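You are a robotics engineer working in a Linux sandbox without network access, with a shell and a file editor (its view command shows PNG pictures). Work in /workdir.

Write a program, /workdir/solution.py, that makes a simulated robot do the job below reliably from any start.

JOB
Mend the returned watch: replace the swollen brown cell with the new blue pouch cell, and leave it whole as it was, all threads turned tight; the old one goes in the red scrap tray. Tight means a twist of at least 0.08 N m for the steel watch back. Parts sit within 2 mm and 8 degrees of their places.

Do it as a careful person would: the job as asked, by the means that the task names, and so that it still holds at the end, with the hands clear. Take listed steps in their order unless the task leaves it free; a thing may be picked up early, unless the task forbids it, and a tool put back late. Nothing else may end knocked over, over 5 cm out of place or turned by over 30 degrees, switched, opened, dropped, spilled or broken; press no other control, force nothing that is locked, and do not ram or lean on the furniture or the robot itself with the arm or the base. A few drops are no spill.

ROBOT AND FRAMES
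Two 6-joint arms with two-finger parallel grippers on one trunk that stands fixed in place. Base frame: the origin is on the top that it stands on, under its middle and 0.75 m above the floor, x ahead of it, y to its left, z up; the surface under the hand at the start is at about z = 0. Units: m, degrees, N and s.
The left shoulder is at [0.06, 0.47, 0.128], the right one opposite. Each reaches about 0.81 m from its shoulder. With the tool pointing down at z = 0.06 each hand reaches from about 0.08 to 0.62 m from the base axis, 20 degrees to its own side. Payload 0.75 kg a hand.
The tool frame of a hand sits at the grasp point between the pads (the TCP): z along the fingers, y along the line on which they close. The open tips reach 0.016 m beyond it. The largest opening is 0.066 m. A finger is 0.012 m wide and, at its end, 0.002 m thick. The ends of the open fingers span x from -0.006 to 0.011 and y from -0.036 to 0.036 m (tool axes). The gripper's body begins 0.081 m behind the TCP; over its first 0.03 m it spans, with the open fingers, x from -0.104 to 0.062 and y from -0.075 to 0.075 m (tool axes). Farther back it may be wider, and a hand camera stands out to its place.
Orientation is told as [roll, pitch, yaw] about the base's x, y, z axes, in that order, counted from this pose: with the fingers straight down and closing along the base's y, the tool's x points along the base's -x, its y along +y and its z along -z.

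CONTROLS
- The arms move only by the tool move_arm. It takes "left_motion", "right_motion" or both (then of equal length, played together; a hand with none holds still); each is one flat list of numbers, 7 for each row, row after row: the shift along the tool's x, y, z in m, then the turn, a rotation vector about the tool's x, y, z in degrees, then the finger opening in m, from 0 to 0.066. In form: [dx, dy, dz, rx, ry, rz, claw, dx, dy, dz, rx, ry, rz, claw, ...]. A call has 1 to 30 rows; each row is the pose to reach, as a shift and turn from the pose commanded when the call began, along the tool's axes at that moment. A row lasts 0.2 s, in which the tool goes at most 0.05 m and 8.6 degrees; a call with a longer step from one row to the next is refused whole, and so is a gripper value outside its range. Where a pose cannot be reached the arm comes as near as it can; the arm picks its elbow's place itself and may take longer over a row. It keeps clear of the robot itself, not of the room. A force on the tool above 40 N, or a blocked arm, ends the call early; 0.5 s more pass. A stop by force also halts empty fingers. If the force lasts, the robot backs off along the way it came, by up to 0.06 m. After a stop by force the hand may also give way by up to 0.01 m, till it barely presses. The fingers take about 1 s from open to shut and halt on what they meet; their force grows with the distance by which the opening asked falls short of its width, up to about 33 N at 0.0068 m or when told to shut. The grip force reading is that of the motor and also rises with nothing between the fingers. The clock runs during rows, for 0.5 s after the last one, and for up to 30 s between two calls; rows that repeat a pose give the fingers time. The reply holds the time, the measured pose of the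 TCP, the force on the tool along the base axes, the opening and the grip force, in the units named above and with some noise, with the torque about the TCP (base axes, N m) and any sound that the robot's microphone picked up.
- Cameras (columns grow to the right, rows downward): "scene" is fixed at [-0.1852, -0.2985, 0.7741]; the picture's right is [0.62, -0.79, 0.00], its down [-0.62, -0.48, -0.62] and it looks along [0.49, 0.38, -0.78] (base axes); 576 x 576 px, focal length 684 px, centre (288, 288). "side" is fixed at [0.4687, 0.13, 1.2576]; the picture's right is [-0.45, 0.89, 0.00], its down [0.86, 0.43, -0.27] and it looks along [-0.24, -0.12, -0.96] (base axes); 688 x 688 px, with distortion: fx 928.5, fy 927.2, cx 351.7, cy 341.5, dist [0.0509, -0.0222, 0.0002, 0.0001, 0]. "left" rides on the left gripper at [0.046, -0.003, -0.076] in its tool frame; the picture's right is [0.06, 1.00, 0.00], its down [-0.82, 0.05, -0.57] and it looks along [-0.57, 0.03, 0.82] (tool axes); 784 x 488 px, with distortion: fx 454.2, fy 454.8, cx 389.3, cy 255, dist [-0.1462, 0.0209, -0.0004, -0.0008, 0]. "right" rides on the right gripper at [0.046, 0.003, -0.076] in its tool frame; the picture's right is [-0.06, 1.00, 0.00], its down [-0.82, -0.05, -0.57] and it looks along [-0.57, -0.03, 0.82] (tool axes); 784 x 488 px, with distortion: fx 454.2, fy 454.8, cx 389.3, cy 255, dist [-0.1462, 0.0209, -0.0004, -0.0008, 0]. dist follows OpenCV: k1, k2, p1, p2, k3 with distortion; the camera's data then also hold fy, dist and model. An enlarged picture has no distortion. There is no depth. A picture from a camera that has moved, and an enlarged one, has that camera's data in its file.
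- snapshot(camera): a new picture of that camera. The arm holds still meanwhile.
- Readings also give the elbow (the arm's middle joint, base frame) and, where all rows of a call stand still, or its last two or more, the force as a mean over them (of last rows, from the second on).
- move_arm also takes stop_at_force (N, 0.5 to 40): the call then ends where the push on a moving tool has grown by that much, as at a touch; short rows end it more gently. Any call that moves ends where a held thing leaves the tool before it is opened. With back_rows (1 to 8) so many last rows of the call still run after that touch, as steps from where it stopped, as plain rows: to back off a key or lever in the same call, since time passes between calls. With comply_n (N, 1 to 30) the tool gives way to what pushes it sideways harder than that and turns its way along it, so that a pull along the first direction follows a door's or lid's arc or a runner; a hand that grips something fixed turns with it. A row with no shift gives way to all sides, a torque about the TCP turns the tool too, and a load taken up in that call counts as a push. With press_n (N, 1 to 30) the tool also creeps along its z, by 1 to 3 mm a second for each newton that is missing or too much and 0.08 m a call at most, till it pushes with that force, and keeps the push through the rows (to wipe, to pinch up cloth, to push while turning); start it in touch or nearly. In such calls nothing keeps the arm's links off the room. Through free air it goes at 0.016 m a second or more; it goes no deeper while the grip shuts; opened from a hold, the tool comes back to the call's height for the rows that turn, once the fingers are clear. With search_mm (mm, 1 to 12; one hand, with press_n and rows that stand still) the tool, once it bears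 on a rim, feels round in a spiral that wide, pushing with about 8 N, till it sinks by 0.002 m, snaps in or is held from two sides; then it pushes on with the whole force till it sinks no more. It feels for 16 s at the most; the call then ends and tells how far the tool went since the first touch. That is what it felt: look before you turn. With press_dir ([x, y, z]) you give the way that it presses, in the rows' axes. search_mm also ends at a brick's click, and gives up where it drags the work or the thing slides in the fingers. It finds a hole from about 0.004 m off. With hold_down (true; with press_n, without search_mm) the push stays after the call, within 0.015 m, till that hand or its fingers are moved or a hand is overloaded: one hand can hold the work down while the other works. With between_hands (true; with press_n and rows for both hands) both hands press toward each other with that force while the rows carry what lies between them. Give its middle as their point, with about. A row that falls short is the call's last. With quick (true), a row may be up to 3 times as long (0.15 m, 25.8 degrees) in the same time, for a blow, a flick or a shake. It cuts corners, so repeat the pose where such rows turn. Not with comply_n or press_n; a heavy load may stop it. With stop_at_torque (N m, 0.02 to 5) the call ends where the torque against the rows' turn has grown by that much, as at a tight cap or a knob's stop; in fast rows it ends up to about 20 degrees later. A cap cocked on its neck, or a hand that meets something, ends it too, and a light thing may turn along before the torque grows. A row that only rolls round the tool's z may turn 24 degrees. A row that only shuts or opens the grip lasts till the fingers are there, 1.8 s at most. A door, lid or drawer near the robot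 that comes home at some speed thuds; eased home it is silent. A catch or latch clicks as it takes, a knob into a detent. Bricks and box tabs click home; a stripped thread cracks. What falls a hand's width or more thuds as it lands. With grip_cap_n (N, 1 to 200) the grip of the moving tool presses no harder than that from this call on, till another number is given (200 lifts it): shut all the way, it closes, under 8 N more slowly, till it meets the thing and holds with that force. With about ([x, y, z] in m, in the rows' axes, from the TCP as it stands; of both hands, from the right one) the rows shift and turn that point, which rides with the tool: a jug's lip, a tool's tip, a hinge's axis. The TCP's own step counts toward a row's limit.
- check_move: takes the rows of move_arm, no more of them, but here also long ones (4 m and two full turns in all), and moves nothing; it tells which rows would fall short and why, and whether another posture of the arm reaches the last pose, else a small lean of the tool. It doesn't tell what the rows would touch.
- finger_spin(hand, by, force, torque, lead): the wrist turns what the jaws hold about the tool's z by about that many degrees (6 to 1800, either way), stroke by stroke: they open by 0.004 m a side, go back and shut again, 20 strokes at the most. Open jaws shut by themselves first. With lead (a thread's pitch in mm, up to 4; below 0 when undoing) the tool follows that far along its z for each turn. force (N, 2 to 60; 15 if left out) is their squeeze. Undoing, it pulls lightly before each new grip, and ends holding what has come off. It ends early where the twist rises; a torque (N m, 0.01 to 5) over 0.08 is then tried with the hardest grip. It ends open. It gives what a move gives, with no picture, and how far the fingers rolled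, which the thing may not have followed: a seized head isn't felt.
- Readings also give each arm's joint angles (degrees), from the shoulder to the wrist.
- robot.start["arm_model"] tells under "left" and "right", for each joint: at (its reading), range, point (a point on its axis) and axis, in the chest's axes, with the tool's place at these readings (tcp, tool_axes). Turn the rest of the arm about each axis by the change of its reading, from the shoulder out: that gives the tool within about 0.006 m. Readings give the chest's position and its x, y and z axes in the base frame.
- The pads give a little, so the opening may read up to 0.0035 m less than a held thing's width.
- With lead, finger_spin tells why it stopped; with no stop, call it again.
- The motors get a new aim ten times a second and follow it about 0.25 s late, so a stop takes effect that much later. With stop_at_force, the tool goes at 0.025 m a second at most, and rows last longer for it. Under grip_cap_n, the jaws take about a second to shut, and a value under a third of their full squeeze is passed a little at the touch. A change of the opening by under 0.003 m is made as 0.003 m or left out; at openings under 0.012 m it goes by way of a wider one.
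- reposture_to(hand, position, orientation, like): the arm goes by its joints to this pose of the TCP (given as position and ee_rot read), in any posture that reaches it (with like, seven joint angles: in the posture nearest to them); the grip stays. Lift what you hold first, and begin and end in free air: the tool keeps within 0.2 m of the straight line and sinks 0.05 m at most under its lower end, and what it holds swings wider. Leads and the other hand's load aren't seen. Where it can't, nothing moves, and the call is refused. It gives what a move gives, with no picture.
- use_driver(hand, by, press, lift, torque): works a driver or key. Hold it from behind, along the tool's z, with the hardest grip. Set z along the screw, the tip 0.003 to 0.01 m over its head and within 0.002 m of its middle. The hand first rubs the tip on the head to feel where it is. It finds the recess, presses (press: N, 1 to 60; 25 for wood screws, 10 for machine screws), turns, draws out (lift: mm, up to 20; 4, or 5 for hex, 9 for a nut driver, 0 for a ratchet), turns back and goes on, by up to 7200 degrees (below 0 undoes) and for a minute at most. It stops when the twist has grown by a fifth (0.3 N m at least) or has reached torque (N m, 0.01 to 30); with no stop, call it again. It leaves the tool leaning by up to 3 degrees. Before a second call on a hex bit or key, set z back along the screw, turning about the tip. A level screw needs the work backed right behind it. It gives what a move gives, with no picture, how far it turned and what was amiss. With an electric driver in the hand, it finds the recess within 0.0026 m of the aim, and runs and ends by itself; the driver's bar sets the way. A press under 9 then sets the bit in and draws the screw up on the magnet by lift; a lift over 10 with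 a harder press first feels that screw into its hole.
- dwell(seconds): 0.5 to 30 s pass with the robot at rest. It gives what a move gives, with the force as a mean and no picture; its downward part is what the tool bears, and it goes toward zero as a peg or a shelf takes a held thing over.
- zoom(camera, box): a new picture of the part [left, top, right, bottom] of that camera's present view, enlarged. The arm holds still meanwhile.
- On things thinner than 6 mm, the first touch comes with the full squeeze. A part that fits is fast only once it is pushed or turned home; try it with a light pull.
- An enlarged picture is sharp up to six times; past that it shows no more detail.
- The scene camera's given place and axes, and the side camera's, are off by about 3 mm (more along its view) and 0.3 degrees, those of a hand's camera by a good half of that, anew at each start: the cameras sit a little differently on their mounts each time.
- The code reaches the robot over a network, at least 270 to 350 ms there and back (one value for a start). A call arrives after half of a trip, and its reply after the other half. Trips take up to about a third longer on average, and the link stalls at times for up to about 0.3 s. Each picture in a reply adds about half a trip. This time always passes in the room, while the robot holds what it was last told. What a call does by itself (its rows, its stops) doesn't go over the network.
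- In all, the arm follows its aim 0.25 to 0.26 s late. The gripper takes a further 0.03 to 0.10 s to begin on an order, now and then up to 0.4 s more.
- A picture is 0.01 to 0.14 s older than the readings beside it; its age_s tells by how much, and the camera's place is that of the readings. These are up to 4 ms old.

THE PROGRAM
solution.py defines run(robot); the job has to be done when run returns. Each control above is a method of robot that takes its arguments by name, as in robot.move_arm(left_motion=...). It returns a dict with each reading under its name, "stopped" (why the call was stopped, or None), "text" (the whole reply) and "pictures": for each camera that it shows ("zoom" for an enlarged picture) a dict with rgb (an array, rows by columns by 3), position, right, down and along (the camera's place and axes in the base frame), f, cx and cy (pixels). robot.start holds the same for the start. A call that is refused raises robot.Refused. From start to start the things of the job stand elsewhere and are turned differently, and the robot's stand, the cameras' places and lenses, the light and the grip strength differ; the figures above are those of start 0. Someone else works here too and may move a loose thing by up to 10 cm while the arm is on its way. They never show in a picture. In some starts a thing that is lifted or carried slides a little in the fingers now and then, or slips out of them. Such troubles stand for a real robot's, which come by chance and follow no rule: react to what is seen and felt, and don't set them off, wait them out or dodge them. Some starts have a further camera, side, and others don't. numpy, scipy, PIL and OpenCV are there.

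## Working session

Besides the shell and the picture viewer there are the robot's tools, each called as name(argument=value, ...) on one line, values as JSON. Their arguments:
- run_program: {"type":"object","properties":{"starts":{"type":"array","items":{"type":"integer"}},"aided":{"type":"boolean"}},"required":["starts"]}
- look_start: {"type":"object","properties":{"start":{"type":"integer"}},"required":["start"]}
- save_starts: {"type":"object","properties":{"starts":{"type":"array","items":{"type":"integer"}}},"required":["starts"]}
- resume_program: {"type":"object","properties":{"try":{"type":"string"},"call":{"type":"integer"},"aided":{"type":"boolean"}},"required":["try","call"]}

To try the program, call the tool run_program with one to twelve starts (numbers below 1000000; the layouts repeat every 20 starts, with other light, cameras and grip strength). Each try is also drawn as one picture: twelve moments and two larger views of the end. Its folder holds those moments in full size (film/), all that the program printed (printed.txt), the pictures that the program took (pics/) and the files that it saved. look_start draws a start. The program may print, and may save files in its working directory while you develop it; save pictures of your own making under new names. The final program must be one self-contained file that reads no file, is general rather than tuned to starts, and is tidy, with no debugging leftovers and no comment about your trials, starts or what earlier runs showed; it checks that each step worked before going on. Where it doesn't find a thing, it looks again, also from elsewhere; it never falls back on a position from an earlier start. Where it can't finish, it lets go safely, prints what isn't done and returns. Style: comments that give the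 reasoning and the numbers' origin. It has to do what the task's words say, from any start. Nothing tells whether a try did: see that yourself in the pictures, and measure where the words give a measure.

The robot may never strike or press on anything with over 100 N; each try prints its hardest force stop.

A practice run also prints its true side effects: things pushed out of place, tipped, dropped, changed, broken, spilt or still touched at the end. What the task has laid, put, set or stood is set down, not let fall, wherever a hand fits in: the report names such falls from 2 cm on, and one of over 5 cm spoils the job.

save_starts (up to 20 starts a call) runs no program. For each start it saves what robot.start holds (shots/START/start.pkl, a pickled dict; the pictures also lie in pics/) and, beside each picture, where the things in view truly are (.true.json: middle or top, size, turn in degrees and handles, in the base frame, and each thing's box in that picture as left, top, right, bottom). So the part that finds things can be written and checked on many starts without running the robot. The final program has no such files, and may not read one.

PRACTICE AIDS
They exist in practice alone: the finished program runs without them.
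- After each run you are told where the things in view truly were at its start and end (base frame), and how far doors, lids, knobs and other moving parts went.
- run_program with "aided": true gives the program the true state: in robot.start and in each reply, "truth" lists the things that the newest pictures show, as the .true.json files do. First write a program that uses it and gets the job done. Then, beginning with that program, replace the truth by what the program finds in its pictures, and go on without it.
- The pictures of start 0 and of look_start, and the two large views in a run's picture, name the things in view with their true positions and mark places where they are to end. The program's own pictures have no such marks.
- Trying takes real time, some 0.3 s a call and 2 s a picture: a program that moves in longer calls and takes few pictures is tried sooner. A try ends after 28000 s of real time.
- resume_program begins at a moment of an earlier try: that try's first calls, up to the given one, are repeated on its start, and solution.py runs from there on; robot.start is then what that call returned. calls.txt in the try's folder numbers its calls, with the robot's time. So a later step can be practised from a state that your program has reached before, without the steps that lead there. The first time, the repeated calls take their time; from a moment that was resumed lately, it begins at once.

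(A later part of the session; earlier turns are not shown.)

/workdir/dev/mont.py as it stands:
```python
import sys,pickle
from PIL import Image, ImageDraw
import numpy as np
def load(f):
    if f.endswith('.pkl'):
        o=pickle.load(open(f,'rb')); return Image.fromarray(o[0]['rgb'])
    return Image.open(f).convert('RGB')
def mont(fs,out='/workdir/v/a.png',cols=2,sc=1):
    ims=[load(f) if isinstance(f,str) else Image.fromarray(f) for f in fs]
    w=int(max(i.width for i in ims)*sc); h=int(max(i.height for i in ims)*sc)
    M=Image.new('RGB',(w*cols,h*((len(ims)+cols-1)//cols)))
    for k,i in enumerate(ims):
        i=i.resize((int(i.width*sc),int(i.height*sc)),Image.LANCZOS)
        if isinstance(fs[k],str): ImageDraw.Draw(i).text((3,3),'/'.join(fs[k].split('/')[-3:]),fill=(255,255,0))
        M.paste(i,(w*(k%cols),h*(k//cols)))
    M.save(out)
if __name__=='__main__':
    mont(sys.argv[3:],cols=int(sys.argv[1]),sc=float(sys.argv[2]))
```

run_program(starts=[1002,1005,1006,1008,1009,1010,1011,1012,1014,1016,1017,1019])

```text
start 1002: the program ran to its end; ended at 1004 s after 616 calls; force stops 0; side effects: none; picture: runs/038_start1002/film.png
truly, at the start (base frame, m): blue pouch cell middle [0.155, -0.094, 0.015], turned -110.0 degrees; round watch case middle [0.17, 0.03, 0.019], turned -90.0 degrees; steel watch back middle [0.17, 0.03, 0.026], turned -90.0 degrees; red scrap tray top [0.093, 0.171, 0.004], turned -70.0 degrees; repair leaflet middle [0.411, 0.013, 0.133], turned -107.0 degrees; small blue parts rest middle [0.157, -0.154, 0.006], turned -110.0 degrees; red scrap tray middle [0.093, 0.171, 0.013], turned -70.0 degrees
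truly, at the end (base frame, m): blue pouch cell middle [0.17, 0.03, 0.024], turned -90.0 degrees; round watch case middle [0.17, 0.03, 0.019], turned -90.0 degrees; steel watch back middle [0.17, 0.03, 0.026], turned -44.0 degrees; swollen brown cell middle [0.094, 0.169, 0.007], turned -69.0 degrees; red scrap tray top [0.093, 0.171, 0.004], turned -70.0 degrees; red scrap tray middle [0.093, 0.171, 0.013], turned -70.0 degrees; small blue parts rest middle [0.157, -0.154, 0.006], turned -110.0 degrees; repair leaflet middle [0.411, 0.013, 0.133], turned -107.0 degrees
the back is tight at 0.25 N m
The watch is mended.

start 1005: the program ran to its end; ended at 847 s after 487 calls; force stops 0; side effects: none; picture: runs/038_start1005/film.png
truly, at the start (base frame, m): blue pouch cell middle [0.269, -0.172, 0.015], turned -132.0 degrees; round watch case middle [0.27, -0.02, 0.019], turned -90.0 degrees; steel watch back middle [0.27, -0.02, 0.026], turned -90.0 degrees; red scrap tray top [0.201, 0.133, 0.004], turned -65.0 degrees; repair leaflet middle [0.488, -0.153, 0.133], turned -85.0 degrees; red scrap tray middle [0.201, 0.133, 0.013], turned -65.0 degrees; small blue parts rest middle [0.249, -0.228, 0.006], turned -132.0 degrees
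truly, at the end (base frame, m): blue pouch cell middle [0.27, -0.02, 0.024], turned -90.0 degrees; round watch case middle [0.27, -0.02, 0.019], turned -90.0 degrees; steel watch back middle [0.27, -0.02, 0.026], turned -32.0 degrees; swollen brown cell middle [0.203, 0.131, 0.007], turned -65.0 degrees; red scrap tray top [0.201, 0.133, 0.004], turned -65.0 degrees; red scrap tray middle [0.201, 0.133, 0.013], turned -65.0 degrees; small blue parts rest middle [0.249, -0.229, 0.006], turned -132.0 degrees; repair leaflet middle [0.488, -0.153, 0.133], turned -85.0 degrees
the back is tight at 0.23 N m
The watch is mended.

start 1006: the program ran to its end; ended at 925 s after 530 calls; force stops 0; side effects: none; picture: runs/038_start1006/film.png
truly, at the start (base frame, m): blue pouch cell middle [0.175, -0.246, 0.015], turned -94.0 degrees; round watch case middle [0.17, -0.07, 0.019], turned -90.0 degrees; steel watch back middle [0.17, -0.07, 0.026], turned -90.0 degrees; red scrap tray top [0.139, 0.098, 0.004], turned -77.0 degrees; repair leaflet middle [0.427, -0.17, 0.133], turned -106.0 degrees; red scrap tray middle [0.139, 0.098, 0.013], turned -77.0 degrees; small blue parts rest middle [0.193, -0.303, 0.006], turned -94.0 degrees
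truly, at the end (base frame, m): blue pouch cell middle [0.17, -0.07, 0.024], turned -90.0 degrees; round watch case middle [0.17, -0.07, 0.019], turned -90.0 degrees; steel watch back middle [0.17, -0.07, 0.026], turned -24.0 degrees; swollen brown cell middle [0.139, 0.096, 0.007], turned -77.0 degrees; red scrap tray top [0.139, 0.098, 0.004], turned -77.0 degrees; red scrap tray middle [0.139, 0.098, 0.013], turned -77.0 degrees; small blue parts rest middle [0.193, -0.303, 0.006], turned -94.0 degrees; repair leaflet middle [0.427, -0.17, 0.133], turned -106.0 degrees
the back is tight at 0.23 N m
The watch is mended.

start 1008: the program ran to its end; ended at 898 s after 510 calls; force stops 0; side effects: none; picture: runs/038_start1008/film.png
truly, at the start (base frame, m): blue pouch cell middle [0.172, -0.148, 0.015], turned -82.0 degrees; round watch case middle [0.17, 0.03, 0.019], turned -90.0 degrees; steel watch back middle [0.17, 0.03, 0.026], turned -90.0 degrees; red scrap tray top [0.076, 0.24, 0.004], turned -111.0 degrees; repair leaflet middle [0.43, 0.035, 0.133], turned -101.0 degrees; small blue parts rest middle [0.201, -0.201, 0.006], turned -82.0 degrees; red scrap tray middle [0.076, 0.24, 0.013], turned -111.0 degrees
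truly, at the end (base frame, m): blue pouch cell middle [0.17, 0.03, 0.024], turned -90.0 degrees; round watch case middle [0.17, 0.03, 0.019], turned -90.0 degrees; steel watch back middle [0.17, 0.03, 0.026], turned -45.0 degrees; swollen brown cell middle [0.075, 0.239, 0.007], turned -111.0 degrees; red scrap tray top [0.076, 0.24, 0.004], turned -111.0 degrees; repair leaflet middle [0.43, 0.035, 0.133], turned -101.0 degrees; red scrap tray middle [0.076, 0.24, 0.013], turned -111.0 degrees; small blue parts rest middle [0.201, -0.201, 0.006], turned -82.0 degrees
take out the coil: the fingers do not get round the coil
the back is tight at 0.25 N m
The watch is mended.

start 1009: the program ran to its end; ended at 907 s after 535 calls; force stops 0; side effects: none; picture: runs/038_start1009/film.png
truly, at the start (base frame, m): blue pouch cell middle [0.131, -0.117, 0.015], turned -100.0 degrees; round watch case middle [0.12, 0.03, 0.019], turned -90.0 degrees; steel watch back middle [0.12, 0.03, 0.026], turned -90.0 degrees; red scrap tray top [0.012, 0.196, 0.004], turned -61.0 degrees; repair leaflet middle [0.362, -0.002, 0.133], turned -77.0 degrees; small blue parts rest middle [0.143, -0.175, 0.006], turned -100.0 degrees
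truly, at the end (base frame, m): blue pouch cell middle [0.12, 0.03, 0.024], turned -90.0 degrees; round watch case middle [0.12, 0.03, 0.019], turned -90.0 degrees; steel watch back middle [0.12, 0.03, 0.026], turned -38.0 degrees; swollen brown cell middle [0.013, 0.195, 0.007], turned -60.0 degrees; red scrap tray top [0.012, 0.196, 0.004], turned -61.0 degrees; red scrap tray middle [0.012, 0.196, 0.013], turned -61.0 degrees; repair leaflet middle [0.362, -0.002, 0.133], turned -77.0 degrees; small blue parts rest middle [0.143, -0.175, 0.006], turned -100.0 degrees
the back is tight at 0.46 N m
The watch is mended.

start 1010: the program ran to its end; ended at 925 s after 563 calls; force stops 0; side effects: none; picture: runs/038_start1010/film.png
truly, at the start (base frame, m): blue pouch cell middle [0.162, -0.18, 0.015], turned -91.0 degrees; round watch case middle [0.22, -0.02, 0.019], turned -90.0 degrees; steel watch back middle [0.22, -0.02, 0.026], turned -90.0 degrees; red scrap tray top [0.205, 0.206, 0.004], turned -107.0 degrees; repair leaflet middle [0.465, -0.043, 0.133], turned -109.0 degrees; red scrap tray middle [0.205, 0.206, 0.013], turned -107.0 degrees; small blue parts rest middle [0.184, -0.236, 0.006], turned -91.0 degrees
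truly, at the end (base frame, m): blue pouch cell middle [0.22, -0.02, 0.024], turned -90.0 degrees; round watch case middle [0.22, -0.02, 0.019], turned -90.0 degrees; steel watch back middle [0.22, -0.02, 0.026], turned -46.0 degrees; swollen brown cell middle [0.203, 0.205, 0.007], turned -108.0 degrees; red scrap tray top [0.205, 0.206, 0.004], turned -107.0 degrees; repair leaflet middle [0.465, -0.043, 0.133], turned -109.0 degrees; red scrap tray middle [0.205, 0.206, 0.013], turned -107.0 degrees; small blue parts rest middle [0.184, -0.236, 0.006], turned -91.0 degrees
the back is tight at 0.22 N m
The watch is mended.

start 1011: the program ran to its end; ended at 750 s after 440 calls; force stops 0; side effects: none; picture: runs/038_start1011/film.png
truly, at the start (base frame, m): blue pouch cell middle [0.087, -0.097, 0.015], turned -97.0 degrees; round watch case middle [0.22, -0.07, 0.019], turned -90.0 degrees; steel watch back middle [0.22, -0.07, 0.026], turned -90.0 degrees; red scrap tray top [0.131, 0.067, 0.004], turned -78.0 degrees; repair leaflet middle [0.429, -0.082, 0.133], turned -95.0 degrees; red scrap tray middle [0.131, 0.067, 0.013], turned -78.0 degrees; small blue parts rest middle [0.102, -0.155, 0.006], turned -97.0 degrees
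truly, at the end (base frame, m): blue pouch cell middle [0.22, -0.07, 0.024], turned -90.0 degrees; round watch case middle [0.22, -0.07, 0.019], turned -90.0 degrees; steel watch back middle [0.22, -0.07, 0.026], turned -44.0 degrees; swollen brown cell middle [0.132, 0.067, 0.007], turned -78.0 degrees; red scrap tray top [0.131, 0.067, 0.004], turned -78.0 degrees; small blue parts rest middle [0.102, -0.155, 0.006], turned -97.0 degrees; repair leaflet middle [0.429, -0.082, 0.133], turned -95.0 degrees; red scrap tray middle [0.131, 0.067, 0.013], turned -78.0 degrees
the back is tight at 0.25 N m
The watch is mended.

start 1012: the program ran to its end; ended at 875 s after 510 calls; force stops 0; side effects: none; picture: runs/038_start1012/film.png
truly, at the start (base frame, m): blue pouch cell middle [0.042, -0.208, 0.015], turned -79.0 degrees; round watch case middle [0.12, -0.02, 0.019], turned -90.0 degrees; steel watch back middle [0.12, -0.02, 0.026], turned -90.0 degrees; red scrap tray top [0.101, 0.179, 0.004], turned -122.0 degrees; repair leaflet middle [0.369, -0.017, 0.133], turned -103.0 degrees; red scrap tray middle [0.101, 0.179, 0.013], turned -122.0 degrees; small blue parts rest middle [0.074, -0.259, 0.006], turned -79.0 degrees
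truly, at the end (base frame, m): blue pouch cell middle [0.12, -0.02, 0.024], turned -90.0 degrees; round watch case middle [0.12, -0.02, 0.019], turned -90.0 degrees; steel watch back middle [0.12, -0.02, 0.026], turned -46.0 degrees; swollen brown cell middle [0.102, 0.179, 0.007], turned -123.0 degrees; red scrap tray top [0.101, 0.179, 0.004], turned -122.0 degrees; red scrap tray middle [0.101, 0.179, 0.013], turned -122.0 degrees; repair leaflet middle [0.369, -0.017, 0.133], turned -103.0 degrees; small blue parts rest middle [0.074, -0.259, 0.006], turned -79.0 degrees
the back is tight at 0.26 N m
The watch is mended.

start 1014: the program ran to its end; ended at 863 s after 511 calls; force stops 0; side effects: none; picture: runs/038_start1014/film.png
truly, at the start (base frame, m): blue pouch cell middle [0.134, -0.18, 0.015], turned -98.0 degrees; round watch case middle [0.27, -0.02, 0.019], turned -90.0 degrees; steel watch back middle [0.27, -0.02, 0.026], turned -90.0 degrees; red scrap tray top [0.2, 0.158, 0.004], turned -68.0 degrees; red scrap tray middle [0.2, 0.158, 0.013], turned -68.0 degrees; repair leaflet middle [0.517, -0.111, 0.133], turned -101.0 degrees; small blue parts rest middle [0.149, -0.238, 0.006], turned -98.0 degrees
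truly, at the end (base frame, m): blue pouch cell middle [0.27, -0.02, 0.024], turned -90.0 degrees; round watch case middle [0.27, -0.02, 0.019], turned -90.0 degrees; steel watch back middle [0.27, -0.02, 0.026], turned -53.0 degrees; swollen brown cell middle [0.199, 0.157, 0.007], turned -69.0 degrees; red scrap tray top [0.2, 0.158, 0.004], turned -68.0 degrees; red scrap tray middle [0.2, 0.158, 0.013], turned -68.0 degrees; repair leaflet middle [0.517, -0.111, 0.133], turned -101.0 degrees; small blue parts rest middle [0.149, -0.238, 0.006], turned -98.0 degrees
the back is tight at 0.33 N m
The watch is mended.

start 1016: the program ran to its end; ended at 848 s after 488 calls; force stops 0; side effects: none; picture: runs/038_start1016/film.png
truly, at the start (base frame, m): blue pouch cell middle [0.156, -0.131, 0.015], turned -125.0 degrees; round watch case middle [0.17, 0.03, 0.019], turned -90.0 degrees; steel watch back middle [0.17, 0.03, 0.026], turned -90.0 degrees; red scrap tray top [0.074, 0.167, 0.004], turned -114.0 degrees; repair leaflet middle [0.425, -0.051, 0.133], turned -94.0 degrees; small blue parts rest middle [0.143, -0.19, 0.006], turned -125.0 degrees; red scrap tray middle [0.074, 0.167, 0.013], turned -114.0 degrees
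truly, at the end (base frame, m): blue pouch cell middle [0.17, 0.03, 0.024], turned -90.0 degrees; round watch case middle [0.17, 0.03, 0.019], turned -90.0 degrees; steel watch back middle [0.17, 0.03, 0.026], turned -33.0 degrees; swollen brown cell middle [0.071, 0.164, 0.007], turned -113.0 degrees; red scrap tray top [0.073, 0.168, 0.004], turned -114.0 degrees; red scrap tray middle [0.073, 0.168, 0.013], turned -114.0 degrees; small blue parts rest middle [0.143, -0.19, 0.006], turned -125.0 degrees; repair leaflet middle [0.425, -0.051, 0.133], turned -94.0 degrees
the back is tight at 0.34 N m
The watch is mended.

start 1017: the program ran to its end; ended at 945 s after 567 calls; force stops 0; side effects: none; picture: runs/038_start1017/film.png
truly, at the start (base frame, m): blue pouch cell middle [0.176, -0.13, 0.015], turned -106.0 degrees; round watch case middle [0.17, 0.03, 0.019], turned -90.0 degrees; steel watch back middle [0.17, 0.03, 0.026], turned -90.0 degrees; red scrap tray top [0.086, 0.245, 0.004], turned -82.0 degrees; repair leaflet middle [0.429, 0.011, 0.133], turned -79.0 degrees; small blue parts rest middle [0.182, -0.19, 0.006], turned -106.0 degrees; red scrap tray middle [0.086, 0.245, 0.013], turned -82.0 degrees
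truly, at the end (base frame, m): blue pouch cell middle [0.17, 0.03, 0.024], turned -90.0 degrees; round watch case middle [0.17, 0.03, 0.019], turned -90.0 degrees; steel watch back middle [0.17, 0.03, 0.026], turned -37.0 degrees; swollen brown cell middle [0.087, 0.245, 0.007], turned -82.0 degrees; red scrap tray top [0.086, 0.245, 0.004], turned -82.0 degrees; repair leaflet middle [0.429, 0.011, 0.133], turned -79.0 degrees; small blue parts rest middle [0.182, -0.19, 0.006], turned -106.0 degrees; red scrap tray middle [0.086, 0.245, 0.013], turned -82.0 degrees
the back is tight at 0.24 N m
The watch is mended.

start 1019: the program ran to its end; ended at 875 s after 507 calls; force stops 0; side effects: none; picture: runs/038_start1019/film.png
truly, at the start (base frame, m): blue pouch cell middle [0.219, -0.133, 0.015], turned -122.0 degrees; round watch case middle [0.27, -0.02, 0.019], turned -90.0 degrees; steel watch back middle [0.27, -0.02, 0.026], turned -90.0 degrees; red scrap tray top [0.166, 0.179, 0.004], turned -75.0 degrees; small blue parts rest middle [0.207, -0.192, 0.006], turned -122.0 degrees; repair leaflet middle [0.53, -0.015, 0.133], turned -75.0 degrees; red scrap tray middle [0.166, 0.179, 0.013], turned -75.0 degrees
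truly, at the end (base frame, m): blue pouch cell middle [0.27, -0.02, 0.024], turned -90.0 degrees; round watch case middle [0.27, -0.02, 0.019], turned -90.0 degrees; steel watch back middle [0.27, -0.02, 0.026], turned -30.0 degrees; swollen brown cell middle [0.166, 0.179, 0.007], turned -76.0 degrees; red scrap tray top [0.165, 0.179, 0.004], turned -75.0 degrees; small blue parts rest middle [0.207, -0.192, 0.006], turned -122.0 degrees; repair leaflet middle [0.53, -0.015, 0.133], turned -75.0 degrees; red scrap tray middle [0.165, 0.179, 0.013], turned -75.0 degrees
put back the coil: the coil has left the fingers
the back is tight at 0.38 N m
The watch is mended.
```

```bash
cd /workdir && cmp solution.py hist/final_038.py && cmp solution.py runs/038_start1019/solution.py && echo "solution.py is the tested file" && python3 - <<'E'
import glob, sys
sys.path.insert(0,'dev')
from mont import mont
fs=[]
for d in sorted(glob.glob('runs/038_*')):
    p=sorted(glob.glob(d+'/pics/*.png'))
    r=[i for i,f in enumerate(p) if f.endswith('_right.png')]
    fs.append(p[r[-2]-1])
mont(fs,cols=4,sc=0.5)
E
```

```text
solution.py is the tested file
```

View /workdir/v/a.png

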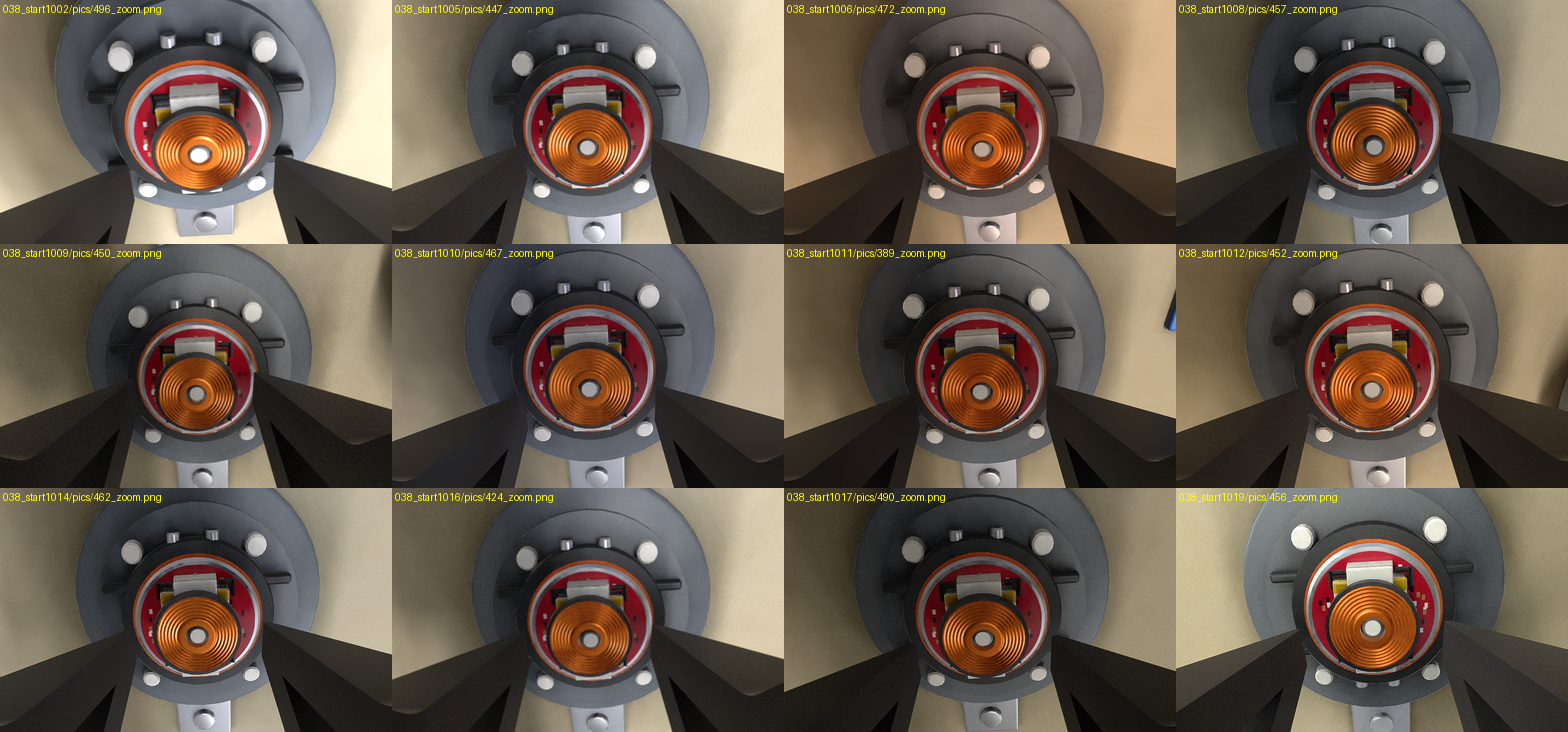

